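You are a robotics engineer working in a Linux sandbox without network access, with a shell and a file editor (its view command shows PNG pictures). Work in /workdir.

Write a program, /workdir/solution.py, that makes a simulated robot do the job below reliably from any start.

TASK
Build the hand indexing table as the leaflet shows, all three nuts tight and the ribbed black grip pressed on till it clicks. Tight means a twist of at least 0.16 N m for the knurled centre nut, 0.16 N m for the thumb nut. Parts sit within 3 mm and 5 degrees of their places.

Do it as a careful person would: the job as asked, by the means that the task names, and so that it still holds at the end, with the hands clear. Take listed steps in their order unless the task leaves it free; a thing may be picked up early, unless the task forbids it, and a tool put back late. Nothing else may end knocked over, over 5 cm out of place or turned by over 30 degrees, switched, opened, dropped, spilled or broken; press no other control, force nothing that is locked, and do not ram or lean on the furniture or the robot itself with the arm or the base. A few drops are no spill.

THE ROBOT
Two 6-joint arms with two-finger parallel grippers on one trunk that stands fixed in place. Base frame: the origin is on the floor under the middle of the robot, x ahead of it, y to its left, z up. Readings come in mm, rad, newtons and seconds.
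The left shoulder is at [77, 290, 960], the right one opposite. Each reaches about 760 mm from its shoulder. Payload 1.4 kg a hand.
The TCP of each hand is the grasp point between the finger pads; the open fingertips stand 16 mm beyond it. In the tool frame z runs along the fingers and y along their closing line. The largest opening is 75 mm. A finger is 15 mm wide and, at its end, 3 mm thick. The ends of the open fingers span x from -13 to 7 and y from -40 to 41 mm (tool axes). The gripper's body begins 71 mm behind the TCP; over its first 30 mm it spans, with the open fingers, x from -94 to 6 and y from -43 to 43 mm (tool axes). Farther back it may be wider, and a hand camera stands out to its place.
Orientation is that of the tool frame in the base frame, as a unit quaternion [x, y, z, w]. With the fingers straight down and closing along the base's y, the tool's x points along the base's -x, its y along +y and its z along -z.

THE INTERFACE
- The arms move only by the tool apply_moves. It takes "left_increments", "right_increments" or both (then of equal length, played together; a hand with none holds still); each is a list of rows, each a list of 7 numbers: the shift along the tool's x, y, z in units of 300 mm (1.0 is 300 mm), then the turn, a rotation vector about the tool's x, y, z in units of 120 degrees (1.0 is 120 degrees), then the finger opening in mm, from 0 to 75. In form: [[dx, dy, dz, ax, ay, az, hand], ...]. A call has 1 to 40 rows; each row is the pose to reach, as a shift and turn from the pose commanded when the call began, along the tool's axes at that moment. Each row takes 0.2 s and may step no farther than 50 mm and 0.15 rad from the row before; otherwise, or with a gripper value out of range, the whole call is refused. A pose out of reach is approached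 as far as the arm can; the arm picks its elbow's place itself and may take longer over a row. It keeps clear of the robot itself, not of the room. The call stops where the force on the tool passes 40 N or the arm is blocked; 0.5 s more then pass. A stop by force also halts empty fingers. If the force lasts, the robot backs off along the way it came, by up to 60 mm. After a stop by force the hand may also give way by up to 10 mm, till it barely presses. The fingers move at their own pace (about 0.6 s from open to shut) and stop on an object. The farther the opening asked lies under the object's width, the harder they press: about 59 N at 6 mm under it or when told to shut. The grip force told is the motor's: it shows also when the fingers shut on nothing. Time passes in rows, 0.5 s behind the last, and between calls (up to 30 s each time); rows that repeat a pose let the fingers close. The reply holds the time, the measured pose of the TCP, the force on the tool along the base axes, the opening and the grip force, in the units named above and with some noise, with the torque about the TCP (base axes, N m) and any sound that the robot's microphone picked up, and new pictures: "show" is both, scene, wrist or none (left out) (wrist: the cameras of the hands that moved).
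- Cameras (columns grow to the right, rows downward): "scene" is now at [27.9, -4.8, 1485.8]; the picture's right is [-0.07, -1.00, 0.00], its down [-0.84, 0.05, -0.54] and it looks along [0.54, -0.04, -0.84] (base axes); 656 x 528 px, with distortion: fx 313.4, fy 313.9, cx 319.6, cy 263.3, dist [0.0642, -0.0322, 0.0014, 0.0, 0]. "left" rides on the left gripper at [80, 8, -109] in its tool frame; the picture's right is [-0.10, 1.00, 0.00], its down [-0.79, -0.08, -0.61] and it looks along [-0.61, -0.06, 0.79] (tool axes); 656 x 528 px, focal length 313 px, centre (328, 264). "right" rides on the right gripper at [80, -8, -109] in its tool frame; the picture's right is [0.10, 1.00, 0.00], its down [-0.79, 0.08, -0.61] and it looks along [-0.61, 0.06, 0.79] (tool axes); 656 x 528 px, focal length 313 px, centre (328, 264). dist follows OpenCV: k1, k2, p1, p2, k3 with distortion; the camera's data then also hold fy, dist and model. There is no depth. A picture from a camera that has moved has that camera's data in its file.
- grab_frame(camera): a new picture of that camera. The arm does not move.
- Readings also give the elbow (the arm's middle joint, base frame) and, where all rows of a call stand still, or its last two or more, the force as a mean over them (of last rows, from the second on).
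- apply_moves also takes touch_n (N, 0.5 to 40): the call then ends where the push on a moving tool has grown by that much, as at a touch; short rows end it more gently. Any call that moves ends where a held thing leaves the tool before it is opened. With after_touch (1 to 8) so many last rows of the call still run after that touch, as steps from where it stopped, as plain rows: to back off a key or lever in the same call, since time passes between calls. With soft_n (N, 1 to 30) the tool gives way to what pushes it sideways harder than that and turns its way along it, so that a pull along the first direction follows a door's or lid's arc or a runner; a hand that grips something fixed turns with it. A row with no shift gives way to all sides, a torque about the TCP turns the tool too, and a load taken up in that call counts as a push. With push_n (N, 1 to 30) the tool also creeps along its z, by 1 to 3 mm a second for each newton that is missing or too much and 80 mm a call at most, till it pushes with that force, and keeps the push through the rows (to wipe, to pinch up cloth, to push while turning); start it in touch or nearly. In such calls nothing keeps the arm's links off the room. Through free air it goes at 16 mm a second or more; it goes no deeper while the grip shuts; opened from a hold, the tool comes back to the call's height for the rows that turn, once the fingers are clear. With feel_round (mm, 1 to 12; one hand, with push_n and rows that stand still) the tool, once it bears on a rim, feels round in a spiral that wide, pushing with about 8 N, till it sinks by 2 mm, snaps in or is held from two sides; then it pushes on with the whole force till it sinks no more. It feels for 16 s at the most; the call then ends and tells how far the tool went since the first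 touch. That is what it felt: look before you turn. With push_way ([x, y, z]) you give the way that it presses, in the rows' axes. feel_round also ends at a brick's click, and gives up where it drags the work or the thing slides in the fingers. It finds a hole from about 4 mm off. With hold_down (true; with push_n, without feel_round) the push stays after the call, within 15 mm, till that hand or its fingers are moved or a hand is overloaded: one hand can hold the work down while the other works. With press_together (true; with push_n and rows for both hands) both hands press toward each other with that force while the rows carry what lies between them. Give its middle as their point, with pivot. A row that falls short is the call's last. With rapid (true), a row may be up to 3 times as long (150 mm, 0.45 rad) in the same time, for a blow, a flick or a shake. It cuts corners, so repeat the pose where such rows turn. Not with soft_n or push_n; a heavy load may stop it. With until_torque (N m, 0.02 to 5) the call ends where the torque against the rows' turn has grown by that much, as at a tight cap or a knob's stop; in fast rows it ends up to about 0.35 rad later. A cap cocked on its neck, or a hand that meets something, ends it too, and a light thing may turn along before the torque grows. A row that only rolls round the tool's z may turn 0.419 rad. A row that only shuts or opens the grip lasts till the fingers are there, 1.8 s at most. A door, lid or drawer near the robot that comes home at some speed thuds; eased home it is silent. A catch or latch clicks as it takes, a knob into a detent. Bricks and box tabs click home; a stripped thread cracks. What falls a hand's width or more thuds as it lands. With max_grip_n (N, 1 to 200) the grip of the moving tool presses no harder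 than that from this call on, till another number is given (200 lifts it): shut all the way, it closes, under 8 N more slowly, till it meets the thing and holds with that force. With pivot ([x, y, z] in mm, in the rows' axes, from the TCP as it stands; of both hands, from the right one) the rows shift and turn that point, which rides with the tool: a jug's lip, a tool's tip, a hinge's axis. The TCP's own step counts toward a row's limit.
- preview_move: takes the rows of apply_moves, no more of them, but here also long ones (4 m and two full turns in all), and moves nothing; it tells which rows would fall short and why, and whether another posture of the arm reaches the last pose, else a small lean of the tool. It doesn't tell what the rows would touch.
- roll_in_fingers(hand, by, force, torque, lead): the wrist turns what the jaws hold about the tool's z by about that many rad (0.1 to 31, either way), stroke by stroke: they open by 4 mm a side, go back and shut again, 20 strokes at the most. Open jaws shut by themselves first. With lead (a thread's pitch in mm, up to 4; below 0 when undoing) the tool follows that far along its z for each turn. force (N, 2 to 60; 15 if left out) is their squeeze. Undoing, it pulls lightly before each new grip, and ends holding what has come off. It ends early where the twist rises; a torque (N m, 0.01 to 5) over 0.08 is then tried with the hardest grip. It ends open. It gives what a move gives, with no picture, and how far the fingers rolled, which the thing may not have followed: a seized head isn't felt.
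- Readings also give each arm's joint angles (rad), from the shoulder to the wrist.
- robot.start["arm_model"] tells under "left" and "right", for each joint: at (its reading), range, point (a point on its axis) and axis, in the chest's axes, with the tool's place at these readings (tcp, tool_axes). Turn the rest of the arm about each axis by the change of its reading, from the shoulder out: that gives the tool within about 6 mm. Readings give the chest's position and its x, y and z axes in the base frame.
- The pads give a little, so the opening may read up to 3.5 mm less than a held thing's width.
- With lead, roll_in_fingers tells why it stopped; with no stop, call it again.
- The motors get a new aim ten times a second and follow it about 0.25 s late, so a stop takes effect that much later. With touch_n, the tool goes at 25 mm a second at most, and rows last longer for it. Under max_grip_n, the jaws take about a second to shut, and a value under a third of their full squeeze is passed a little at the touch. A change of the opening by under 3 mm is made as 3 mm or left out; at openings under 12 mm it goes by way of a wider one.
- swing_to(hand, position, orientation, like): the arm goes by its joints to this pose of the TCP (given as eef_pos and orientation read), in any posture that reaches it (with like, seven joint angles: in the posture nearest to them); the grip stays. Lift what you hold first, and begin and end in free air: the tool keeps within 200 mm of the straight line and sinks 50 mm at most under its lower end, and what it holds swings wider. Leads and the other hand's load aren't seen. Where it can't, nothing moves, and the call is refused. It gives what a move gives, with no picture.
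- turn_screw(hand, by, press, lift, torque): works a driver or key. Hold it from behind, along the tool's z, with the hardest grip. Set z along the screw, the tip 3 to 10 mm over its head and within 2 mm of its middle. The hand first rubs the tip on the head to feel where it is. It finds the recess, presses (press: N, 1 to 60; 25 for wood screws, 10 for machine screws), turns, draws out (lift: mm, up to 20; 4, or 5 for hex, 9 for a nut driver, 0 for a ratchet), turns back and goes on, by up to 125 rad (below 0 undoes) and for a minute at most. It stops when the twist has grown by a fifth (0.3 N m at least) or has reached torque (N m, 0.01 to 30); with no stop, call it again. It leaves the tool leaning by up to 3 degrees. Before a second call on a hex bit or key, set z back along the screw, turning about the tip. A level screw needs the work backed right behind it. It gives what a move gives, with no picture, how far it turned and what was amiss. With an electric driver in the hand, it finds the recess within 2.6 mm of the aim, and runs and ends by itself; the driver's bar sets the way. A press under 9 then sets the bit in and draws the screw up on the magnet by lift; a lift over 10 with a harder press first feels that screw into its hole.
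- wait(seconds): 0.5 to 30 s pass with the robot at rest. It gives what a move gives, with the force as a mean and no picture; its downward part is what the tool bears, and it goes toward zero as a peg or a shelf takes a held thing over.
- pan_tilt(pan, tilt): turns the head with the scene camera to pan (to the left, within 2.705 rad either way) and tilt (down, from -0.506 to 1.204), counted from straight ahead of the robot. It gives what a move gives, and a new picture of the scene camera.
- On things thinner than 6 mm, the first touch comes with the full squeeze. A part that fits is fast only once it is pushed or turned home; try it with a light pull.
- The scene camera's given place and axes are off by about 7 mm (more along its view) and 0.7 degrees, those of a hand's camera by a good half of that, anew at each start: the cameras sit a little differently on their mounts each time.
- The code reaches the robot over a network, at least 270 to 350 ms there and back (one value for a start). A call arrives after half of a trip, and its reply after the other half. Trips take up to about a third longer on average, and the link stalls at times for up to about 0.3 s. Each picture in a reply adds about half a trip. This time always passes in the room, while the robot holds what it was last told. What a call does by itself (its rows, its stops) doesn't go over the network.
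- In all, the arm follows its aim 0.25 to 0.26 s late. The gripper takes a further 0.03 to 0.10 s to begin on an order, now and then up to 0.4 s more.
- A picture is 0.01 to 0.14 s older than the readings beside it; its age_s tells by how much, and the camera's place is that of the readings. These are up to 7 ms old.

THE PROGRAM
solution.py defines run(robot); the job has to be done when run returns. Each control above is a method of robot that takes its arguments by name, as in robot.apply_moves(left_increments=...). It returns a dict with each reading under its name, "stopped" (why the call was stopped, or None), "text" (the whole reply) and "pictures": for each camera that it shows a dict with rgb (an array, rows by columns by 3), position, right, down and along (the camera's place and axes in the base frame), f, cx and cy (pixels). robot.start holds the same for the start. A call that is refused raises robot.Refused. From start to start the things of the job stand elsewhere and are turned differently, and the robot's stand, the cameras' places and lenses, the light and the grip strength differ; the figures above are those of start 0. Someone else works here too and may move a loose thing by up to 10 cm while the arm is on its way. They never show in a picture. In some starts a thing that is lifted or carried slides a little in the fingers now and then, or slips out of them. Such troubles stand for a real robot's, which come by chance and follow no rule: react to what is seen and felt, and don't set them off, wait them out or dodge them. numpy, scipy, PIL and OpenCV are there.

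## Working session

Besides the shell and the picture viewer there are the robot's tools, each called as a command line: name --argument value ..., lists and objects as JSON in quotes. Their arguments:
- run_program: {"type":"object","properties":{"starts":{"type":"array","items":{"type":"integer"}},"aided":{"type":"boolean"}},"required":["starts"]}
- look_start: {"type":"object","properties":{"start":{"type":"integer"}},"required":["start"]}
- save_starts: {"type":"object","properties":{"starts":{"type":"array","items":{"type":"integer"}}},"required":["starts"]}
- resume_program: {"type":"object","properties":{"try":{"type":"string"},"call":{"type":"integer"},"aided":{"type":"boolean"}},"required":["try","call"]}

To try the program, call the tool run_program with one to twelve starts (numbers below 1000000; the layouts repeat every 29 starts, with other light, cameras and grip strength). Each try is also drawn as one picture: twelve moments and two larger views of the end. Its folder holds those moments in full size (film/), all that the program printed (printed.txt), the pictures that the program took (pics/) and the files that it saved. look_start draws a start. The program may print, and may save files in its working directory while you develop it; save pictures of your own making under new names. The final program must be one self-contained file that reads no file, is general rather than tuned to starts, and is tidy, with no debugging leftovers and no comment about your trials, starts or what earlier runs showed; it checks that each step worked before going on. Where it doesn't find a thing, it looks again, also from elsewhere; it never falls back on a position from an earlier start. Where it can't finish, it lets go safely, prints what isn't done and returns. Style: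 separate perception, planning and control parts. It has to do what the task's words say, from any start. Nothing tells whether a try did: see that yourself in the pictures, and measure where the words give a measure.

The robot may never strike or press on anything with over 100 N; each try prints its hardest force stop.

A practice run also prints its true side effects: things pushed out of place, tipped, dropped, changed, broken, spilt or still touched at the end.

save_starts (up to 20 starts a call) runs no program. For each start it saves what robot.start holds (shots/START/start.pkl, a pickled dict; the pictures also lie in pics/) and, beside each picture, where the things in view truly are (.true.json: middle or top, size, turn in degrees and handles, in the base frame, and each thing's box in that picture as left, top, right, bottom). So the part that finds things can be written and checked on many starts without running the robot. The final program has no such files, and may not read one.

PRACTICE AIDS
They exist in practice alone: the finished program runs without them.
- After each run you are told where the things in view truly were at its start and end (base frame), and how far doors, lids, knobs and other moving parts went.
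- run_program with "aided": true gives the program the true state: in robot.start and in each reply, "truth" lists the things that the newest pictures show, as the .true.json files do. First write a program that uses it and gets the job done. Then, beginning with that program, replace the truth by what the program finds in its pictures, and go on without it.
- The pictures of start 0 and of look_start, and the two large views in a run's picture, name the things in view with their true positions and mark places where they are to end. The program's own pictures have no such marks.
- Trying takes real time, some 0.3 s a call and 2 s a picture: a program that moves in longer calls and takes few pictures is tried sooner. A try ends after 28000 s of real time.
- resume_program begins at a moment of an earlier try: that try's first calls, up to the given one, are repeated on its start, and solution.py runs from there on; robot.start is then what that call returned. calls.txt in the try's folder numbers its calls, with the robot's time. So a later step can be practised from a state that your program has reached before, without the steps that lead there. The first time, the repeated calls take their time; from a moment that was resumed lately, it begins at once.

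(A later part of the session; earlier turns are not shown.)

```bash
cd /workdir; cat src/a_geometry.py src/b_models.py
```

```text
from collections import namedtuple
from dataclasses import dataclass, field
from functools import cached_property, lru_cache

import cv2
import numpy as np
from scipy.spatial import ConvexHull
from scipy.spatial.transform import Rotation

DEG = np.pi / 180
X, Y, Z = np.eye(3)


# ======================================================================================
# Geometry: poses are 4 x 4 matrices in mm; a twist is [shift, rotation vector]
# ======================================================================================

def unit(v):
    return v / np.maximum(np.linalg.norm(v, axis=-1, keepdims=True), 1e-12)


def rot(vector):
    vector = np.asarray(vector, float)
    return Rotation.from_rotvec(vector.reshape(-1, 3)).as_matrix().reshape(vector.shape + (3,))


def rotvec(R):
    return Rotation.from_matrix(R).as_rotvec()


def pose(p=(0, 0, 0), R=None):
    T = np.eye(4)
    T[:3, 3] = p
    if R is not None:
        T[:3, :3] = R
    return T


def flat(x, y, z, yaw=0.0):
    return pose((x, y, z), rot(Z * yaw))


def inv(T):
    return pose(-T[:3, :3].T @ T[:3, 3], T[:3, :3].T)


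def carry(T, points):
    return np.asarray(points, float) @ T[:3, :3].T + T[:3, 3]


def shifted(T, by):
    return pose(by) @ T


def from_twist(twist):
    return pose(twist[:3], rot(twist[3:]))


def to_twist(T):
    return np.r_[T[:3, 3], rotvec(T[:3, :3])]


def heading(T):
    return np.arctan2(T[1, 0], T[0, 0])


def wrap(angle, period=2 * np.pi):
    return (angle + period / 2) % period - period / 2


def spin(axis, angle, point=(0, 0, 0)):
    """The motion that turns about an axis through a point; angle may be an array."""
    R = rot(np.multiply.outer(angle, axis))
    T = np.tile(np.eye(4), R.shape[:-2] + (1, 1))
    T[..., :3, :3], T[..., :3, 3] = R, point - R @ np.asarray(point, float)
    return T


def angle_about(axis, a, b):
    """The turn about an axis that brings direction a nearest to b; all may be arrays."""
    return np.arctan2((axis * np.cross(a, b)).sum(-1), (a * b).sum(-1) - (axis * a).sum(-1) * (axis * b).sum(-1))


def apart(A, B):
    """The distance and the angle between two poses."""
    twist = to_twist(inv(A) @ B)
    return np.linalg.norm(twist[:3]), np.linalg.norm(twist[3:])


class Solid:
    """A convex body given by its corners, with its faces and points along its edges."""

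    def __init__(self, corners, colour, sharp=25 * DEG, spacing=1.2):
        self.corners, self.colour = np.asarray(corners, float), colour
        hull = ConvexHull(self.corners)
        self.planes = np.unique(hull.equations.round(5), axis=0)
        rows = []
        for face, (triangle, neighbours) in enumerate(zip(hull.simplices, hull.neighbors)):
            for k, other in enumerate(neighbours):
                n1, n2 = hull.equations[face, :3], hull.equations[other, :3]
                if other < face or n1 @ n2 > 0.99999:
                    continue
                a, b = self.corners[np.delete(triangle, k)]
                count = max(1, round(np.linalg.norm(b - a) / spacing))
                for s in (np.arange(count) + 0.5) / count:
                    rows.append(np.r_[a + s * (b - a), unit(b - a), n1, n2, n1 @ n2 < np.cos(sharp)])
        self.edges = np.array(rows)


def ring(radius, count=None):
    count = count or int(np.clip(4 * round(radius * 0.7), 16, 64))
    angles = (np.arange(count) + 0.5) * 2 * np.pi / count
    return radius / np.cos(np.pi / count) ** 0.8 * np.c_[np.cos(angles), np.sin(angles)]


def box(xs, ys, zs, colour):
    return Solid([(x, y, z) for x in xs for y in ys for z in zs], colour)


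def rod(radius, span, colour, at=(0, 0), axis=2):
    """A cylinder along a coordinate axis; at gives its other two coordinates."""
    return Solid(np.vstack([np.insert(ring(radius) + at, axis, end, axis=1) for end in span]), colour)


def hole(radius, centre, normal):
    """The rim of a round opening, as edge points."""
    normal = np.asarray(normal, float)
    u = unit(np.cross(normal, X if abs(normal[0]) < 0.9 else Y))
    spokes = unit(ring(radius, int(max(16, 5 * radius))) @ np.array([u, np.cross(normal, u)]))
    normals = np.tile(normal, (len(spokes), 1))
    return np.c_[centre + radius * spokes, np.cross(normal, spokes), normals, normals, np.ones(len(spokes))]


def line(a, b, normal, spacing=1.2):
    """A straight edge drawn on a face, as edge points."""
    a, b = np.asarray(a, float), np.asarray(b, float)
    count = max(1, round(np.linalg.norm(b - a) / spacing))
    return np.array([np.r_[a + s * (b - a), unit(b - a), normal, normal, 1] for s in (np.arange(count) + 0.5) / count])


class Shape:
    """A rigid thing made of convex solids; marks are further edges, plain solids show none."""

    def __init__(self, solids, marks=(), plain=()):
        self.solids = list(solids) + list(plain)
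        self.planes = np.vstack([s.planes for s in self.solids])
        self.starts = np.cumsum([0] + [len(s.planes) for s in self.solids[:-1]])
        self.corners = np.vstack([s.corners for s in self.solids])
        self.colours = np.array([s.colour for s in self.solids])
        edges = np.vstack([s.edges for s in solids] + list(marks) + [np.zeros((0, 13))])
        p, n1, n2 = edges[:, :3], edges[:, 6:9], edges[:, 9:12]
        a, b, c = (self.distance(p + 0.05 * d) < 0 for d in (n1 - n2, n2 - n1, n1 + n2))
        seam = (edges[:, 12] > 0) & (np.abs((n1 * n2).sum(1)) < 0.9) & (a.astype(int) + b + c != 0)
        seam &= ~(c & (a != b))
        self.edges = edges[~seam & (self.distance(p) > -0.15)]

    @cached_property
    def probes(self):
        """Points all over the shape's edges, about 3 mm apart."""
        points = np.vstack([self.corners] + [s.edges[:, :3] for s in self.solids])
        return points[np.unique((points / 3).round(), axis=0, return_index=True)[1]]

    @cached_property
    def bounds(self):
        return self.corners.min(0), self.corners.max(0)

    def distance(self, points):
        """About how far points lie outside the shape; negative inside."""
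        heights = points @ self.planes[:, :3].T + self.planes[:, 3]
        return np.maximum.reduceat(heights, self.starts, axis=1).min(1)

    def cast(self, origin, rays):
        """For each ray the multiple of it at which it enters the shape, and the solid hit."""
        slope = (rays @ self.planes[:, :3].T).astype(np.float32)
        slope[slope == 0] = 1e-9
        t = -(self.planes[:, :3] @ origin + self.planes[:, 3]).astype(np.float32) / slope
        enter = np.maximum.reduceat(np.where(slope < 0, t, -np.inf), self.starts, axis=1)
        leave = np.minimum.reduceat(np.where(slope > 0, t, np.inf), self.starts, axis=1)
        enter = np.where((enter < leave) & (enter > 0), enter, np.inf)
        return enter.min(1), enter.argmin(1)


def gap(a, place_a, b, place_b, enough=15.0):
    """About how far two shapes are apart, up to enough; negative where they overlap."""
    result = enough
    for shape, other, T in ((a, b, inv(place_a) @ place_b), (b, a, inv(place_b) @ place_a)):
        (low, high), hull = shape.bounds, carry(T, other.corners)
        if (hull.min(0) > high + enough).any() or (hull.max(0) < low - enough).any():
            return enough
        points = carry(T, other.probes)
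        points = points[((points > low - result) & (points < high + result)).all(1)]
        result = shape.distance(points).min(initial=result)
    return result


# ======================================================================================
# Models: each part's axes are those it has in the finished table. The table's own frame
# has its origin on the bench under the spindle, x away from the robot and z up.
# ======================================================================================

BENCH = 740.0
WORM_X, WORM_Z, PEDESTAL_Y, PIN_SPACING = -43.6, 37.0, 44.0, 17.0


def lathe(profile, colour, at=(0, 0), axis=2, sharp=25 * DEG):
    """A convex turned body from (radius, place along the axis) pairs."""
    count = len(ring(profile[0][0]))
    return Solid(np.vstack([np.insert(ring(r, count) + at, axis, h, axis=1) for r, h in profile]), colour, sharp)


def base_shape():
    def outline(inset, z):
        return [(x + (10 - inset) * np.cos(a), y + (10 - inset) * np.sin(a), z)
                for k, (x, y) in enumerate([(46, 50), (-70, 50), (-70, -50), (46, -50)])
                for a in (90 * k + np.arange(0, 91, 15)) * DEG]

    solids = [Solid(outline(0, 0) + outline(0, 12.5) + outline(1.5, 14), "grey"),
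              rod(7.9, (14, 84.5), "light"), rod(3.9, (84.5, 93), "light")]
    for s in (1, -1):
        across = (s * PEDESTAL_Y - 6.9, s * PEDESTAL_Y + 6.9)
        solids += [lathe([(4.75, 14), (4.75, 14.5), (2.8, 16.3)], "dark", at, sharp=55 * DEG)
                   for at in ((43, s * 47), (-69, s * 18))]
        solids += [box((WORM_X + t * 10.4, WORM_X + t * 23.9), across, (14, 36.6), "grey") for t in (1, -1)]
        solids += [box((WORM_X - 10.4, WORM_X + 10.4), across, (14, 23.3), "grey"),
                   rod(2.85, (36.6, 45.8), "light", (WORM_X + PIN_SPACING, s * PEDESTAL_Y)),
                   rod(2.9, (36.6, 58.1), "light", (WORM_X - PIN_SPACING, s * PEDESTAL_Y))]
    return Shape(solids)


def bearing_shape():
    return Shape([rod(23.8, (12.2, 17), "steel"), rod(23.8, (0, 4.8), "steel")],
                 [hole(8.1, 17 * Z, Z), hole(8.1, 0 * Z, -Z)], [rod(21.3, (4.8, 12.2), "dark")])


def wheel_shape():
    return Shape([rod(33.4, (0, 12), "brass"), rod(17.7, (12, 30), "brass")], [hole(8.2, 30 * Z, Z)])


def plate_shape():
    marks = [hole(8.0, 26 * Z, Z)]
    for k in range(4):
        slot = carry(flat(0, 0, 11.5, k * np.pi / 2), [(45, 3.4, 0), (24, 3.4, 0), (24, -3.4, 0), (45, -3.4, 0)])
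        marks += [line(a, b, Z) for a, b in zip(slot, slot[1:])]
    return Shape([rod(47.2, (0, 11.5), "steel"), rod(17.4, (11.5, 26), "steel")], marks)


def nut_shape(radius, bore, colour):
    return Shape([rod(radius, (3, 14), colour)], [hole(bore, 14 * Z, Z)], [rod(radius - 3, (0, 3), colour)])


def shell_shape():
    solids, marks = [], []
    for s in (1, -1):
        solids += [box((s * 6.1, s * 10.1), (-7.5, 7.5), (0, 16), "brass")]
        solids += [box((s * 6.1, s * 12.9), (t * 7.5, t * 11), (0, 16), "brass") for t in (1, -1)]
        trough = hole(6.1, np.array([0, s * 11, 16]), s * Y)
        trough[:, 9:12] = Z
        marks += [trough[trough[:, 2] < 16], line((-6.1, s * 11, 0), (6.1, s * 11, 0), s * Y)]
    return Shape(solids, marks, [box((-6.1, 6.1), (-11, 11), (0, 9.9), "brass")])


def clamp_shape():
    legs = [box((s * 6, s * 24), (-7, 7), (0, 5.5), "red") for s in (1, -1)]
    holes = [hole(3.2, np.array([s * PIN_SPACING, 0, z]), n) for s in (1, -1) for z, n in ((15.5, Z), (0, -Z))]
    return Shape([box((-24, 24), (-7, 7), (5.5, 15.5), "red")] + legs, holes)


def worm_solids():
    return [rod(r, span, "steel", axis=1) for r, span in
            ((5.9, (-60.5, 55.8)), (4.6, (-75.1, -60.5)), (10.6, (-17.8, 17.8)), (8.8, (-31.6, -27.1)),
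             (8.8, (27.1, 31.6)))]


def cradle_solids():
    posts = [box((s * 6.5, s * 15.9), (t * 39.9, t * 47.9), (-16.3, 2.4), "light") for s in (1, -1) for t in (1, -1)]
    return [box((-20, 20), (-56, 56), (-16.7, -16.3), "light")] + posts


def grip_solids():
    return [lathe([(20, 11), (20, -8.6), (18.4, -10.2)], "dark", axis=1)]


def grip_marks():
    return [hole(4.4, 11 * Y, Y), hole(12.5, -10.2 * Y, -Y)]


def stand_solids():
    rails = [box((s * 13.6, s * 18.7), (-17.8, 17.8), (-20.6, -16.1), "light") for s in (1, -1)]
    return [box((-26, 26), (-20, 20), (-21, -20.6), "light")] + rails


def leaflet_shape():
    side = [(0, 0), (193, 0), (134, 265)]
    return Shape([Solid([(x, y, z) for x, z in side for y in (-210, 210)], "light", spacing=6)])


@lru_cache(maxsize=None)
def finger_shape(opening):
    """The two fingers at a whole number of millimetres apart, in the tool's frame."""
    # z, x at the camera's side, x at the back, y inside, y outside
    sections = [(15.5, 6, -6.5, 0, 2.8), (-5, 6, -24, 0.3, 6.5), (-11, 6, -30, 0.5, 7.6), (-50, 7, -78, 2.5, 24),
                (-64, 7, -94, 3, 25.5)]
    return Shape([], plain=[
        Solid([(x, s * (y + opening / 2), c[0]) for c in pair for x in c[1:3] for y in c[3:]], "dark", spacing=3)
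        for s in (1, -1) for pair in zip(sections, sections[1:])])


def wrist_shape():
    """The gripper's body, the wrist behind it, and the camera on its stalk."""
    boxes = [((-94, 9), (-46, 46), (-101, -61)), ((-84, -4), (-42, 42), (-215, -101)),
             ((-4, 80), (-14, 14), (-140, -108)), ((66, 106), (-28, 28), (-142, -100))]
    return Shape([], plain=[Solid([(x, y, z) for x in xs for y in ys for z in zs], "dark", spacing=4)
                            for xs, ys, zs in boxes])


@lru_cache(maxsize=None)
def hand_marks(opening):
    """The edges of the hand that its own camera sees."""
    lines = [([(5.44, -0.69, 15), (6.33, 2.36, 15), (5.84, 7.48, -11.3), (6.3, 23.6, -51.2)], X),
             ([(5.44, -0.69, 15), (8.86, 2.55, -50)], X),
             ([(-5.89, -0.08, 15), (-23.57, 0.31, -5), (-39.59, 1.63, -22)], -Y)]
    marks = [hole(1.08, np.array([2.13, y, -80.0]), -Z) for y in (-19.94, 0, 19.94)] * 3
    for flip in ([1, 1, 1], [1, -1, 1]):
        for points, normal in lines:
            points = (points + Y * opening / 2) * flip
            marks += [line(a, b, normal * flip) for a, b in zip(points, points[1:])]
    return Shape([], marks, [box((-84, -4), (-42, 42), (-215, -150), "dark")])


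BASE, LEAFLET, WRIST = base_shape(), leaflet_shape(), wrist_shape()
PALM = Shape([], plain=WRIST.solids[:2])
LEAFLET_FOOT = Shape([Solid([(x, y, z) for x, z in ((0, 0), (25, 0), (25, 50)) for y in (-210, 210)], "light")])
PLATFORM = Shape([], plain=[Solid([(x, y, z) for x in (-100, 165) for y in (-420, 420) for z in (700, 915)], "dark",
                                  spacing=8)])
```

```bash
cd /workdir; cat src/c_vision.py src/d_parts.py
```

```text
# ======================================================================================
# Perception I: one picture. Colours tell roughly where a thing is, edges tell exactly.
# A "body" is a pair of a shape and its pose; here poses are in the camera's frame.
# ======================================================================================

COLOURS = ["bench", "light", "steel", "grey", "dark", "red", "brass", "orange"]
Fit = namedtuple("Fit", "T cov support count")


def ramp(value, low, high):
    return np.clip((value - low) / (high - low), 0, 1)


def root(cov):
    values, vectors = np.linalg.eigh(cov)
    return vectors * np.sqrt(np.maximum(values, 1e-12))


class View:
    """A picture without distortion; T is the pose of its camera."""

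    def __init__(self, picture):
        self.rgb, self.f = picture["rgb"], picture["f"]
        self.centre = np.array([picture["cx"], picture["cy"]]) - 0.5
        if picture.get("dist") is not None:
            given, ideal = (np.array([[self.f, 0, self.centre[0]], [0, fy, self.centre[1]], [0, 0, 1]])
                            for fy in (picture.get("fy", self.f), self.f))
            self.rgb = cv2.undistort(self.rgb, given, np.asarray(picture["dist"], float), None, ideal)
        axes = np.c_[picture["right"], picture["down"], picture["along"]]
        self.T = pose(picture["position"], Rotation.from_matrix(axes).as_matrix())
        self.size = np.array(self.rgb.shape[1::-1])
        self.image = cv2.GaussianBlur(np.sqrt(self.rgb.astype(np.float32) / 255 + 0.02), (0, 0), 0.6)

    def project(self, points):
        return points[..., :2] / np.maximum(points[..., 2:], 1) * self.f + self.centre

    def rays(self, pixels):
        return np.concatenate([(pixels - self.centre) / self.f, np.ones(pixels.shape[:-1] + (1,))], -1)

    def shows(self, pixels, border=3):
        return ((pixels > border) & (pixels < self.size - 1 - border)).all(-1)

    @staticmethod
    def sample(image, pixels):
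        pixels = pixels.astype(np.float32)
        return cv2.remap(image, pixels[..., 0], pixels[..., 1], cv2.INTER_LINEAR, borderMode=cv2.BORDER_REPLICATE)

    @cached_property
    def colours(self):
        """How well each pixel suits each of COLOURS, judged against the green bench near it."""
        r, g, b = cv2.split(np.log(cv2.GaussianBlur(self.rgb.astype(np.float32), (0, 0), 0.6) + 8))
        tones = np.dstack([r - g, b - g, g])
        lit = g > min(np.log(50), np.median(g))
        green = lit & (r - g < np.percentile((r - g)[lit], 2) + 0.09)
        sums = cv2.GaussianBlur(np.dstack([tones, np.ones_like(g)]) * green[..., None], (0, 0), 25)
        bench = (sums[..., :3] + 0.02 * np.median(tones[green], axis=0)) / (sums[..., 3:] + 0.02)
        redness, blueness, brightness = cv2.split((tones - bench).astype(np.float32))
        red = ramp(redness + 0.6 * blueness, 0.33, 0.48)
        warm = ramp(-blueness, 0.1, 0.25) * (1 - red)
        orange = ramp(redness - 0.75 + 0.58 * np.exp(1.4 * blueness), -0.04, 0.04)
        clipped = ramp(r, np.log(240), np.log(255))
        black = ramp(-brightness, 0.55, 0.85) * (1 - red)
        neutral = ramp(redness, 0.06, 0.15) * (1 - warm) * (1 - red)
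        light = neutral * ramp(brightness, -0.3, -0.05)
        dark = np.maximum(neutral * ramp(-brightness, 0.1, 0.35), black)
        glint = neutral * ramp(brightness, 0.15, 0.4)
        other = np.maximum.reduce([ramp(redness, 0.06, 0.15), warm, black])
        return np.dstack([1 - other, light, np.maximum(light, 0.4 * other * (1 - warm) * (1 - red)),
                          neutral * (0.5 + 0.5 * ramp(blueness, 0.08, 0.18)), dark, red,
                          np.maximum(warm * (1 - 0.5 * orange), 0.5 * glint), warm * (0.5 + 0.5 * np.maximum(orange, 0.8 * clipped))])

    @cached_property
    def edge_directions(self):
        """The picture's gradient directions, as doubled angles so that both polarities count."""
        image = cv2.GaussianBlur(self.image, (0, 0), 1.0)
        gx, gy = cv2.Sobel(image, -1, 1, 0) / 8, cv2.Sobel(image, -1, 0, 1) / 8
        xx, xy, yy = (gx * gx).sum(2), (gx * gy).sum(2), (gy * gy).sum(2)
        return cv2.GaussianBlur(np.dstack([xx - yy, 2 * xy]) / (xx + yy + 0.02 ** 2)[..., None], (0, 0), 1.2)

    def cover(self, bodies, grow=2):
        """The pixels that the bodies take up."""
        mask = np.zeros(self.rgb.shape[:2], np.uint8)
        for shape, T in bodies:
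            for solid in shape.solids:
                points = carry(T, solid.corners)
                if points[:, 2].max() > 20:
                    points[:, 2] = np.maximum(points[:, 2], 5)
                    cv2.fillConvexPoly(mask, cv2.convexHull(self.project(points).round().astype(np.int32)), 1)
        return cv2.dilate(mask, np.ones((2 * grow + 1,) * 2, np.uint8)) > 0


def template(view, shape, T):
    """Points on a body with the colour each should show, and points of the bench round it."""
    outline = view.project(carry(T, shape.corners))
    step = max(0.7, np.sqrt(cv2.contourArea(cv2.convexHull(outline.astype(np.float32))) / 130),
               np.sqrt(np.prod(np.ptp(outline, axis=0)) / 1200))
    blur = round(1.6 / step)
    low, high = outline.min(0) - (blur + 2.5) * step, outline.max(0) + (blur + 3) * step
    pixels = np.stack(np.meshgrid(*(np.arange(a, b, step) for a, b in zip(low, high))), -1)
    rays, back = view.rays(pixels).reshape(-1, 3), inv(T)
    depth, solid = shape.cast(back[:3, 3], rays @ back[:3, :3].T)
    inside = np.isfinite(depth)
    away = cv2.distanceTransform((~inside).reshape(pixels.shape[:2]).astype(np.uint8), cv2.DIST_L2, 3).ravel()
    keep = inside | ((away > blur + 0.5) & (away < blur + 2.5))
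    colour = np.where(inside, np.array([COLOURS.index(c) for c in shape.colours])[solid], 0)
    return (rays * np.where(inside, depth, T[2, 3])[:, None])[keep], colour[keep]


def likeness(view, points, colour, hidden):
    """How well a template, laid at each of several places, suits the picture: 0 to 1."""
    pixels = view.project(points)
    u, v = np.moveaxis(np.clip(pixels.round(), 0, view.size - 1).astype(int), -1, 0)
    seen = view.shows(pixels) & ~hidden[v, u]
    suits = view.colours[v, u, colour] * seen
    body, bench = colour > 0, colour == 0
    share = seen[..., body].sum(-1) / max(1, body.sum())
    within = suits[..., body].sum(-1) / (seen[..., body].sum(-1) + 1)
    around = (suits[..., bench].sum(-1) + 3) / (seen[..., bench].sum(-1) + 5)
    return within * around * ramp(share, 0.1, 0.7) * (0.8 + 0.2 * share)


def search(view, shape, rest, turns, low, high, hidden, count=4):
    """The best (likeness, pose in the room) of a shape that lies as in rest, within a rectangle."""
    corners = carry(rest, shape.corners)
    extent, middle = np.ptp(corners, axis=0), (corners.min(0) + corners.max(0)) / 2
    step = np.clip(extent[:2].min() / 7, 2.5, 8)
    yaws = np.linspace(*turns, 1 + int(np.ptp(turns) * extent[:2].max() / (3 * step)))
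    places = np.mgrid[low[0]:high[0]:step, low[1]:high[1]:step, 0:1].reshape(3, -1).T
    camera = inv(view.T)
    centres = carry(camera, places + middle * Z)
    pixels = view.project(centres)
    ahead = view.shows(pixels) & (centres[:, 2] > extent.max() / 2 + 30)
    places, pixels = places[ahead], pixels[ahead].astype(int)
    hint = view.colours[..., COLOURS.index(shape.colours[0])] * ~hidden
    places = places[cv2.blur(hint, (7, 7))[pixels[:, 1], pixels[:, 0]] > 0.2]
    scores, best_yaws = np.zeros(len(places)), np.zeros(len(places))
    cells = (places[:, :2] // 80) @ [1, 1000]
    for cell in np.unique(cells):
        group = np.flatnonzero(cells == cell)
        centre = places[group].mean(0)
        shifts = (places[group] - centre) @ camera[:3, :3].T
        for yaw in yaws:
            points, colour = template(view, shape, camera @ flat(*centre, yaw) @ pose(-middle * [1, 1, 0]) @ rest)
            score = likeness(view, points + shifts[:, None], colour, hidden)
            best_yaws[group] = np.where(score > scores[group], yaw, best_yaws[group])
            scores[group] = np.maximum(score, scores[group])
            if score.max() < 0.1:
                break
    found = []
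    while len(found) < count and scores.max(initial=0) > 0.15:
        k = scores.argmax()
        found.append((scores[k], flat(*places[k], best_yaws[k]) @ pose(-middle * [1, 1, 0]) @ rest))
        scores[np.linalg.norm(places - places[k], axis=1) < 0.6 * extent[:2].max()] = 0
    return found


def edge_normals(view, T, edges):
    along = unit(view.project(carry(T, edges[:, :3] + 0.05 * edges[:, 3:6])) - view.project(carry(T, edges[:, :3])))
    return np.c_[-along[:, 1], along[:, 0]]


def visible_edges(view, shape, T, others=()):
    """A body's creases and outlines that neither it nor the other bodies hide."""
    eye, edges = inv(T)[:3, 3], shape.edges
    a, b = ((edges[:, k:k + 3] * (eye - edges[:, :3])).sum(1) > 0 for k in (6, 9))
    edges = edges[(a != b) | (a & (edges[:, 12] > 0))]
    points = carry(T, edges[:, :3])
    keep = (points[:, 2] > 20) & view.shows(view.project(points))
    edges, points = edges[keep], points[keep]
    keep = shape.cast(eye, edges[:, :3] - eye)[0] > 1 - 1 / points[:, 2]
    edges, points = edges[keep], points[keep]
    pixels, normals, depth = view.project(points), edge_normals(view, T, edges), points[:, 2:]
    keep = np.ones(len(edges), bool)
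    for other, place in others:
        back = inv(place)
        for side in (-2, 2):
            rays = (view.rays(pixels + side * normals) * depth) @ back[:3, :3].T
            keep &= other.cast(back[:3, 3], rays)[0] > 1 - 1.5 / depth[:, 0]
    return edges[keep]


def edge_candidates(view, pixels, normals, reach):
    """Offsets and strengths of the four clearest picture edges across each model edge."""
    steps, along = np.arange(-reach - 1, reach + 1.01, 0.5), np.c_[normals[:, 1], -normals[:, 0]]
    at = pixels[:, None] + steps[:, None] * normals[:, None]
    a, b, c = (view.sample(view.image, at + k * along[:, None]) for k in (-1.2, 0, 1.2))
    mean = (a + b + c) / 3
    slope = np.linalg.norm(mean[:, 2:] - mean[:, :-2], axis=2)
    sideways = np.linalg.norm(a - c, axis=2)[:, 2:-2] / 2.4
    left, peak, right = slope[:, :-2], slope[:, 1:-1], slope[:, 2:]
    strength = (peak > left) * (peak >= right) * peak ** 4
    strength /= (peak ** 2 + 0.03 ** 2) * (peak ** 2 + 4 * sideways ** 2 + 1e-9)
    offset = steps[2:-2] + 0.25 * (left - right) / np.minimum(left - 2 * peak + right, -1e-6)
    best = np.argsort(-strength, axis=1)[:, :4]
    strength = np.take_along_axis(strength, best, 1)
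    return np.where(strength > 0, np.take_along_axis(offset, best, 1), 0), strength


def edge_motion(view, T, edges, normals):
    """Pixels that each edge moves across itself for a twist of the body."""
    points = carry(T, edges[:, :3])
    gain = (np.c_[normals, -(normals * points[:, :2]).sum(1) / points[:, 2]] * view.f / points[:, 2:]) @ T[:3, :3]
    return np.c_[gain, np.cross(edges[:, :3], gain)]


def slide(view, shape, T, cov, others, reach):
    """The pose moved to where its edges, slid over the picture by up to reach pixels, lie best."""
    edges = visible_edges(view, shape, T, others)
    if len(edges) < 8:
        return T
    edges = edges[::max(1, len(edges) // 250)]
    n, spread = edge_normals(view, T, edges), root(cov)
    shifts = np.mgrid[-reach:reach + 1:1.5, -reach:reach + 1:1.5].reshape(2, -1).T
    found = view.sample(view.edge_directions, view.project(carry(T, edges[:, :3]))[:, None] + shifts)
    agreement = found[..., 0] * (n[:, :1] ** 2 - n[:, 1:] ** 2) + found[..., 1] * 2 * n[:, :1] * n[:, 1:]
    J, weight = edge_motion(view, T, edges, n) @ spread, 10 / len(edges)
    wanted = n @ shifts[agreement.mean(0).argmax()]
    return T @ from_twist(spread @ np.linalg.solve(np.eye(6) + weight * J.T @ J, weight * J.T @ wanted))


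def fit_edges(view, shape, guess, cov, others=(), reaches=(8, 4, 2.5), start=None):
    """The likeliest pose of a body, given a guess with the covariance of its twist."""
    spread = root(cov)
    u = np.zeros(6) if start is None else np.linalg.solve(spread, to_twist(inv(guess) @ start))
    for reach in reaches:
        T = guess @ from_twist(spread @ u)
        edges = visible_edges(view, shape, T, others)
        if len(edges) < 12:
            return Fit(guess, cov, 0.0, 0)
        normals = edge_normals(view, T, edges)
        offset, strength = edge_candidates(view, view.project(carry(T, edges[:, :3])), normals, reach)
        J, change = edge_motion(view, T, edges, normals) @ spread, np.zeros(6)
        for sigma in np.geomspace(reach / 2, max(0.45, reach / 8), 10):
            weight = strength * np.exp(-0.5 * ((offset - (J @ change)[:, None]) / sigma) ** 2)
            weight /= (weight.sum(1, keepdims=True) + 0.25) * sigma ** 2 * (1 + len(edges) / 150)
            information = np.eye(6) + (J.T * weight.sum(1)) @ J
            change = np.linalg.solve(information, J.T @ (weight * offset).sum(1) - u)
        u = u + change
    support = (strength * np.exp(-0.5 * ((offset - (J @ change)[:, None]) / 0.6) ** 2)).max(1).mean()
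    return Fit(guess @ from_twist(spread @ u), spread @ np.linalg.solve(information, spread.T), support, len(edges))


def locate(view, shape, guess, cov, others=(), reach=12):
    """fit_edges from the guess itself and from the best slide of it; the better of the two."""
    starts = (None, slide(view, shape, guess, cov, others, reach))
    return max((fit_edges(view, shape, guess, cov, others, (6, 3.5, 2.5), start) for start in starts),
               key=lambda fit: fit.support)


# ======================================================================================
# Models: the kinds of part, how they may lie, how they may be held and where they go
# ======================================================================================

Grasp = namedtuple("Grasp", "T width cost")  # T is the tool's pose in the part's frame
LEANS = np.arange(-20, 51, 5)


def pinches(at, width, yaw=0, leans=LEANS, cost=0.0):
    """Grasps from above with the fingers' lowest point over at; with yaw 0 they close along y."""
    grasps = []
    for lean in leans:
        R = rot(-Y * lean * DEG) @ np.diag([-1.0, 1, -1])
        tip = np.array([2, 0, 6.2 * np.sign(lean)]) * np.sin(lean * DEG)
        T = flat(*at, yaw * DEG) @ pose(tip - 15.5 * R[:, 2], R)
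        grasps.append(Grasp(T, width, cost + (lean / 25) ** 2))
    return grasps


def turns(axis, degrees):
    return spin(axis, np.arange(0, 360, degrees) * DEG)


@dataclass(eq=False)
class Kind:
    name: str
    shape: Shape
    seats: list  # places in the table's frame
    grasps: list
    same: np.ndarray  # the turns after which it can be held in the same way
    alike: np.ndarray = None  # the turns after which it may be fitted just as well
    entry: float = 0.0  # how far from its seat it first meets the table
    way: np.ndarray = field(default_factory=lambda: -Z)  # the direction in which it goes on
    rests: list = field(default_factory=lambda: [np.eye(4)])  # how it may lie on the bench, the usual way first
    yaws: tuple = (0, 0)  # the range of headings that look different
    holder: tuple = None  # the holder's shape, both shapes together, and the part's height in it

    def __post_init__(self):
        self.alike = self.same if self.alike is None else self.alike


def both_sides(x, z):
    return [pose((x, s * PEDESTAL_Y, z)) for s in (1, -1)]


BEARING = Kind("thrust bearing", bearing_shape(), [pose(14 * Z)], pinches((0, 0, 4), 47), turns(Z, 10), entry=79)
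WHEEL = Kind("worm wheel", wheel_shape(), [pose(31 * Z)], pinches((0, 0, 15.5), 35), turns(Z, 10), entry=62)
SHELL = Kind("half shell", shell_shape(), both_sides(WORM_X, 23.3), pinches((0, 0, 3), 22.5), turns(Z, 180),
             entry=13.3, yaws=(0, np.pi))
WORM = Kind("worm shaft", Shape(worm_solids()), [pose((WORM_X, 0, WORM_Z))],
            [g for y in (0, -8, 8) for yaw in (90, -90)
             for g in pinches((0, y, -4.5), 20.5, yaw, np.arange(-20, 41, 10), abs(y) / 16)],
            turns(Y, 7.5), entry=8, rests=[pose(10.3 * Z)], yaws=(-np.pi, np.pi),
            holder=(Shape(cradle_solids()), Shape(worm_solids() + cradle_solids()), 20))
CLAMP = Kind("saddle clamp", clamp_shape(), both_sides(WORM_X, 36.6),
             pinches((0, 0, 3), 48, 90) + pinches((-15, 0, 4), 14, cost=1) + pinches((15, 0, 4), 14, cost=1),
             turns(Z, 180), entry=21.5, yaws=(0, np.pi))
THUMB_NUT = Kind("thumb nut", nut_shape(12.3, 3.45, "dark"), both_sides(WORM_X - PIN_SPACING, 52.3),
                 pinches((0, 0, 3.5), 24), turns(Z, 10), entry=5.8)
GRIP = Kind("hand grip", Shape(grip_solids(), grip_marks()), [pose((WORM_X, -72, WORM_Z))],
            [g for yaw in (90, -90) for g in pinches((0, -1, -8), 40, yaw, np.arange(-20, 41, 10))],
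            turns(Y, 7.5), entry=14, way=Y, rests=[pose(20 * Z)], yaws=(-np.pi, np.pi),
            holder=(Shape(stand_solids()), Shape(grip_solids() + stand_solids(), grip_marks()), 24))
PLATE = Kind("face plate", plate_shape(), [pose(61 * Z)], pinches((0, 0, 14), 34.5), turns(Z, 10), turns(Z, 90),
             entry=32, yaws=(0, np.pi / 2))
CENTRE_NUT = Kind("centre nut", nut_shape(15.8, 4.45, "orange"), [pose(87 * Z)], pinches((0, 0, 3.5), 31),
                  turns(Z, 10), entry=6)
STEPS = [BEARING, WHEEL, SHELL, WORM, CLAMP, THUMB_NUT, GRIP, PLATE, CENTRE_NUT]
```

```bash
cd /workdir; cat src/e_arm_model.py src/f_world.py
```

```text
# ======================================================================================
# Perception II: where a hand truly is, given its joints. Pictures of known things
# correct the joints' readings, their sag, the shoulder's place and the camera's mount.
# ======================================================================================

class Chain:
    """An arm's kinematics: a turning foot, three parallel joints and a two-joint wrist."""

    def __init__(self, model, chest):
        active = np.any(model["axis"], axis=1)
        self.at, self.limits = np.array(model["at"])[active], np.array(model["range"])[active]
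        self.points = carry(chest, np.array(model["point"])[active])
        self.axes = unit(np.array(model["axis"])[active] @ chest[:3, :3].T)
        self.tool = chest @ pose(model["tcp"], Rotation.from_matrix(np.transpose(model["tool_axes"])).as_matrix())
        self.wrist = self.points[5] + self.axes[5] * (self.axes[5] @ (self.points[4] - self.points[5]))

    def links(self, q):
        T, links = np.eye(4), []
        for k in range(6):
            T = T @ spin(self.axes[k], q[..., k] - self.at[k], self.points[k])
            links.append(T)
        return links

    def forward(self, q):
        return self.links(q)[-1] @ self.tool

    def inverse(self, T):
        """The joints for tool poses; NaN where the arm is too short."""
        (foot, shoulder, elbow, pitch), (up, n, _, _, yaw, roll) = self.points[:4], self.axes
        motion = T @ inv(self.tool)
        first = angle_about(up, self.wrist - foot, (motion @ np.r_[self.wrist, 1])[..., :3] - foot)
        motion = spin(up, -first, foot) @ motion
        R, wrist = motion[..., :3, :3], (motion @ np.r_[self.wrist, 1])[..., :3]
        new_roll = R @ roll
        new_yaw = unit(np.cross(n, new_roll)) * np.sign(yaw @ np.cross(n, roll))
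        total = angle_about(n, yaw, new_yaw)
        bend = rot(np.multiply.outer(total, n))
        fifth = angle_about(new_yaw, bend @ roll, new_roll)
        sixth = angle_about(new_roll, new_yaw, R @ yaw)
        reach = wrist - bend @ (self.wrist - pitch) - shoulder
        upper, fore = elbow - shoulder, pitch - elbow
        cosine = ((reach ** 2).sum(-1) - upper @ upper - fore @ fore) / (2 * np.sqrt((upper @ upper) * (fore @ fore)))
        before = angle_about(n, upper, fore)
        third = np.sign(before) * np.arccos(np.clip(cosine, -1, 1)) - before
        second = angle_about(n, upper + rot(np.multiply.outer(third, n)) @ fore, reach)
        q = self.at + np.stack([first, second, third, total - second - third, fifth, sixth], -1)
        middle = self.limits.mean(1)
        return np.where(np.abs(cosine)[..., None] < 1, middle + wrap(q - middle), np.nan)

    def slack(self, q):
        """How far the tightest joint is from its limit; negative out of reach."""
        return np.nan_to_num(np.minimum(q - self.limits[:, 0], self.limits[:, 1] - q).min(-1), nan=-1)

    def wrist_load(self, q):
        """The torque in N m that the hand's weight puts on each of the two wrist joints."""
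        links = self.links(q)
        hand = (links[5] @ self.tool @ [-44, 0, -90, 1])[..., :3]
        load = np.zeros(q.shape)
        for k, newtons in ((3, 11.0), (4, 7.0)):
            lever = hand - (links[k] @ np.r_[self.points[k], 1])[..., :3]
            load[..., k] = (np.cross(lever, -Z * newtons / 1000) * (links[k][..., :3, :3] @ self.axes[k])).sum(-1)
        return load


class Calibration:
    """A Kalman filter over one arm's errors; drift takes up what the others don't explain."""

    MOUNT, OFFSET, SAG, FOOT, DRIFT = (slice(k, k + 6) for k in range(0, 30, 6))

    def __init__(self, chain, mount):
        self.chain, self.nominal_mount = chain, mount
        self.x, self.sigma = np.zeros(30), np.zeros(30)
        self.x[self.SAG] = np.array([0, 0, 0, 0.4, 0.9, 0]) * DEG
        self.sigma[self.MOUNT] = np.r_[3, 3, 4, np.full(3, 0.3 * DEG)]
        self.sigma[self.OFFSET] = np.array([1.5, 1, 1, 3, 3, 3]) * DEG
        self.sigma[self.SAG] = np.array([0, 0, 0, 0.25, 0.5, 0]) * DEG
        self.sigma[self.FOOT] = np.r_[20, 20, 6, np.array([1, 1, 2]) * DEG]
        self.sigma[self.DRIFT] = np.r_[0.9, 0.9, 0.6, np.full(3, 0.12 * DEG)]
        self.P, self.last = np.diag(self.sigma ** 2), chain.at

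    def frame(self, x):
        foot = self.chain.points[0]
        return pose(foot + x[self.DRIFT][:3]) @ from_twist(x[self.FOOT]) @ pose(-foot)

    def joint_errors(self, q, x):
        return x[self.OFFSET] + x[self.SAG] * self.chain.wrist_load(q)

    def tool(self, q, x=None):
        """The tool's true pose in the room at these joint readings."""
        x = self.x if x is None else x
        return self.frame(x) @ self.chain.forward(q + self.joint_errors(q, x)) @ pose(R=rot(x[self.DRIFT][3:]))

    def joints(self, T):
        """The joint readings at which the tool truly has these poses."""
        q = self.chain.inverse(inv(self.frame(self.x)) @ T @ pose(R=rot(-self.x[self.DRIFT][3:])))
        return q - self.joint_errors(np.nan_to_num(q) - self.x[self.OFFSET], self.x)

    def mount(self, x=None):
        return self.nominal_mount @ from_twist((self.x if x is None else x)[self.MOUNT])

    def camera(self, q, x=None):
        return self.tool(q, x) @ self.mount(x)

    def moved_to(self, q):
        keep = np.ones(30)
        keep[self.DRIFT] = 0.8 * np.exp(-np.abs(q - self.last).max() / (30 * DEG))
        self.x *= keep
        self.P = self.P * np.outer(keep, keep) + np.diag((1 - keep ** 2) * self.sigma ** 2)
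        self.last = q

    def expect(self, seen, noise):
        """The pose seen(x) that a body should have before the camera, its covariance and gradient."""
        T, H = seen(self.x), np.zeros((6, 30))
        for k in np.flatnonzero(self.sigma):
            step = 1e-3 * self.sigma[k]
            H[:, k] = to_twist(inv(T) @ seen(self.x + step * np.eye(30)[k])) / step
        return T, H @ self.P @ H.T + noise, H

    def learn(self, expected, fit):
        T, cov, H = expected
        gain, surprise = self.P @ H.T @ np.linalg.inv(cov), to_twist(inv(T) @ fit.T)
        self.x = self.x + gain @ surprise
        if np.linalg.norm(surprise[:3]) < 12:  # a larger step is too far from linear to gain certainty from
            self.P = self.P - gain @ (cov - fit.cov) @ gain.T


# ======================================================================================
# Perception III: what lies where on the bench, kept up to date from all three cameras
# ======================================================================================

WORK_AREA = np.array([170, -560]), np.array([850, 620])


def spread(R, shift, turn):
    """The covariance of a body's twist, from deviations along and about its parent's axes."""
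    both = np.kron(np.eye(2), R)
    return both.T @ np.diag(np.r_[np.broadcast_to(shift, 3), np.broadcast_to(turn, 3) * DEG] ** 2) @ both


def model_noise(T, share):
    """What a small error in a body's size does to its pose before the camera."""
    toward = np.r_[inv(T)[:3, 3] * share, 0, 0, 0]
    return np.outer(toward, toward) + spread(np.eye(3), 0.1, 0.08)


def level(T, rest):
    """The pose nearest to T in which a body lies as in rest."""
    return flat(*(T @ inv(rest))[:2, 3], 0, heading(T @ inv(rest))) @ rest


@dataclass(eq=False)
class Part:
    kind: Kind
    T: np.ndarray = None  # None while its place isn't known
    rest: np.ndarray = None  # how it lies, as a pose in the room without place and heading
    in_holder: bool = False
    fitted: bool = False

    @property
    def shape(self):
        return self.kind.holder[1] if self.in_holder else self.kind.shape


class World:
    def __init__(self):
        self.base = self.leaflet = None
        self.parts = [Part(kind) for kind in STEPS for _ in kind.seats]
        self.clutter = []

    def bodies(self, but=None):
        """All known bodies in the room; of the part left out, its holder stays."""
        known = [(BASE, self.base), (LEAFLET, self.leaflet)] + self.clutter
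        known += [(part.shape, part.T) for part in self.parts if part is not but]
        if but is not None and but.in_holder:
            known.append((but.kind.holder[0], but.T))
        return [(shape, T) for shape, T in known if T is not None]

    def find_fixtures(self, view, hands):
        """Finds the base and the leaflet in a picture of the whole bench."""
        camera, on_bench = inv(view.T), pose(BENCH * Z)
        hidden = view.cover([(shape, camera @ T) for shape, T in hands])
        found = search(view, BASE, on_bench, (-0.4, 0.4), *WORK_AREA, hidden, 1)
        if not found or found[0][0] < 0.55:
            return False
        fit = locate(view, BASE, camera @ found[0][1], spread(np.eye(3), [8, 8, 0.1], [0.1, 0.1, 5]), reach=4)
        base = level(view.T @ fit.T, on_bench)
        found = search(view, LEAFLET_FOOT, on_bench, (-0.4, 0.4), base[:2, 3] + [60, -350], base[:2, 3] + [450, 350],
                       hidden | view.cover([(BASE, fit.T)]), 1)
        if not found or fit.support < 0.25:
            return False
        fit = locate(view, LEAFLET, camera @ found[0][1], spread(np.eye(3), [8, 15, 0.1], [0.1, 0.1, 3]), reach=6)
        self.base, self.leaflet = base, level(view.T @ fit.T, on_bench)
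        return True

    def survey(self, view, hands):
        """Looks over the whole bench for the parts whose place isn't known, largest first."""
        camera = inv(view.T)
        for part in sorted(self.parts, key=lambda part: -np.prod(np.ptp(part.kind.shape.corners, axis=0))):
            if part.T is not None:
                continue
            hidden = view.cover([(shape, camera @ T) for shape, T in self.bodies() + hands], 1)
            kind = part.kind
            part.in_holder = kind.holder is not None
            part.rest = pose(BENCH * Z) @ (pose(kind.holder[2] * Z) if part.in_holder else kind.rests[0])
            found = search(view, part.shape, part.rest, (-0.9, 0.9) if part.in_holder else kind.yaws, *WORK_AREA,
                           hidden, 1)
            if found and found[0][0] > 0.4:
                part.T = found[0][1]


class Eye:
    """One picture from a hand's camera, and what it tells about the arm and the things in it."""

    def __init__(self, arm, picture, world):
        self.arm, self.model, self.world, self.q = arm, arm.model, world, arm.q
        self.view = View(picture)
        self.model.moved_to(self.q)

    @property
    def camera(self):
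        self.view.T = self.model.camera(self.q)
        return self.view.T

    def hand(self):
        tool = inv(self.model.mount())
        return [(finger_shape(round(self.arm.width)), tool), (PALM, tool)]

    def others(self, part=None, load=True):
        """All that may hide a part, or the base when there is none, in the camera's frame."""
        camera, arm = inv(self.camera), self.arm
        bodies = [(shape, camera @ T) for shape, T in self.world.bodies(part) if part or shape is not BASE]
        if arm.load and load:
            bodies.append((arm.load.part.kind.shape, inv(self.model.mount()) @ arm.load.T))
        return self.hand() + bodies

    def see_hand(self):
        """Corrects the camera's mount by the hand's own edges."""
        marks = hand_marks(round(self.arm.width))
        expected = self.model.expect(lambda x: inv(self.model.mount(x)), spread(np.eye(3), [0.4, 0.4, 0.7], 0.15))
        T, cov, _ = expected
        starts = [None] + [slide(self.view, marks, shifted(T, Z * z), cov, (), 24) for z in (-8, -4, 0, 4, 8)]
        fit = max((fit_edges(self.view, marks, T, cov, start=start) for start in starts), key=lambda fit: fit.support)
        if fit.support > 0.35:
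            self.model.learn(expected, fit)
        return fit.support > 0.35

    def expect(self, T, shift=0, turn=0, share=0.001):
        noise = model_noise(inv(self.camera) @ T, share) + spread(T[:3, :3], shift, turn)
        return self.model.expect(lambda x: inv(self.model.camera(self.q, x)) @ T, noise)

    def see_base(self):
        """Corrects the arm's model by the base; tells whether it was seen well."""
        base, others = self.world.base, self.others()
        expected = self.expect(base)
        T, cov, _ = expected
        fits = [locate(self.view, BASE, T, cov, others)]
        if np.trace(cov[:3, :3]) > 4 ** 2:
            found = search(self.view, BASE, pose(BENCH * Z), heading(base) + np.array([-0.15, 0.15]),
                           base[:2, 3] - 90, base[:2, 3] + 70, self.view.cover(self.hand()), 1)
            fits += [fit_edges(self.view, BASE, T, cov, self.hand(), (20, 12, 6, 3.5, 2.5), inv(self.camera) @ rough)
                     for _, rough in found]
        fit = max(fits, key=lambda fit: fit.support)
        if fit.support > 0.35 and fit.count > 120:
            self.model.learn(expected, fit)
            return True
        return False

    def likeness(self, shape, T, others):
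        return likeness(self.view, *template(self.view, shape, T), self.view.cover(others))

    def see_part(self, part, radius):
        """Finds a loose part within a radius of where it was; tells whether it did."""
        kind, others = part.kind, self.others(part)
        others = [body for body in others if not (part.in_holder and body[0] is kind.holder[0])]
        centre, best = part.T[:2, 3], (0, None, None)
        yaws = heading(part.T) + np.array([-0.7, 0.7]) if part.in_holder else kind.yaws
        found = search(self.view, part.shape, part.rest, yaws, centre - radius, centre + radius,
                       self.view.cover(others), 2)
        for rough in [part.T] + [T for score, T in found if score > 0.35]:
            for turn in (0, np.pi / 2) if kind is SHELL else (0,):
                expected = self.expect(spin(Z, turn, rough[:3, 3]) @ rough, [5, 5, 0.2], [0.3, 0.3, 15], 0.006)
                fit = locate(self.view, part.shape, *expected[:2], others)
                if fit.count > 40 and fit.support > 0.3:
                    quality = fit.support * self.likeness(part.shape, fit.T, others)
                    best = max(best, (quality, expected, fit), key=lambda entry: entry[0])
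        quality, expected, fit = best
        if quality < 0.2:
            return False
        self.model.learn(expected, fit)
        part.T = level(self.camera @ fit.T, part.rest)
        return True

    def see_load(self):
        """Measures how the held part sits in the fingers; tells whether it was seen there."""
        load, camera = self.arm.load, inv(self.model.mount())
        shape, T, others = load.part.kind.shape, camera @ load.T, self.others(load.part, False)
        fits = [locate(self.view, shape, T, spread(load.T[:3, :3], shift, turn), others)
                for shift, turn in (([1, 0.5, 1], [0.7, 1.2, 0.7]), ([4, 0.7, 4], [2, 8, 2]))]
        fit = fits[fits[1].support > fits[0].support + 0.05]
        if fit.support > 0.3:
            load.T = inv(camera) @ fit.T
        return fit.support > 0.3

    def see_seated(self, part, goal):
        """The pose in which a part is seen near its seat, or None."""
        T, cov, _ = self.expect(goal, 2, 3, 0.004)
        fit = locate(self.view, part.kind.shape, T, cov, self.others(part))
        return self.camera @ fit.T if fit.support > 0.3 and fit.count > 30 else None
```

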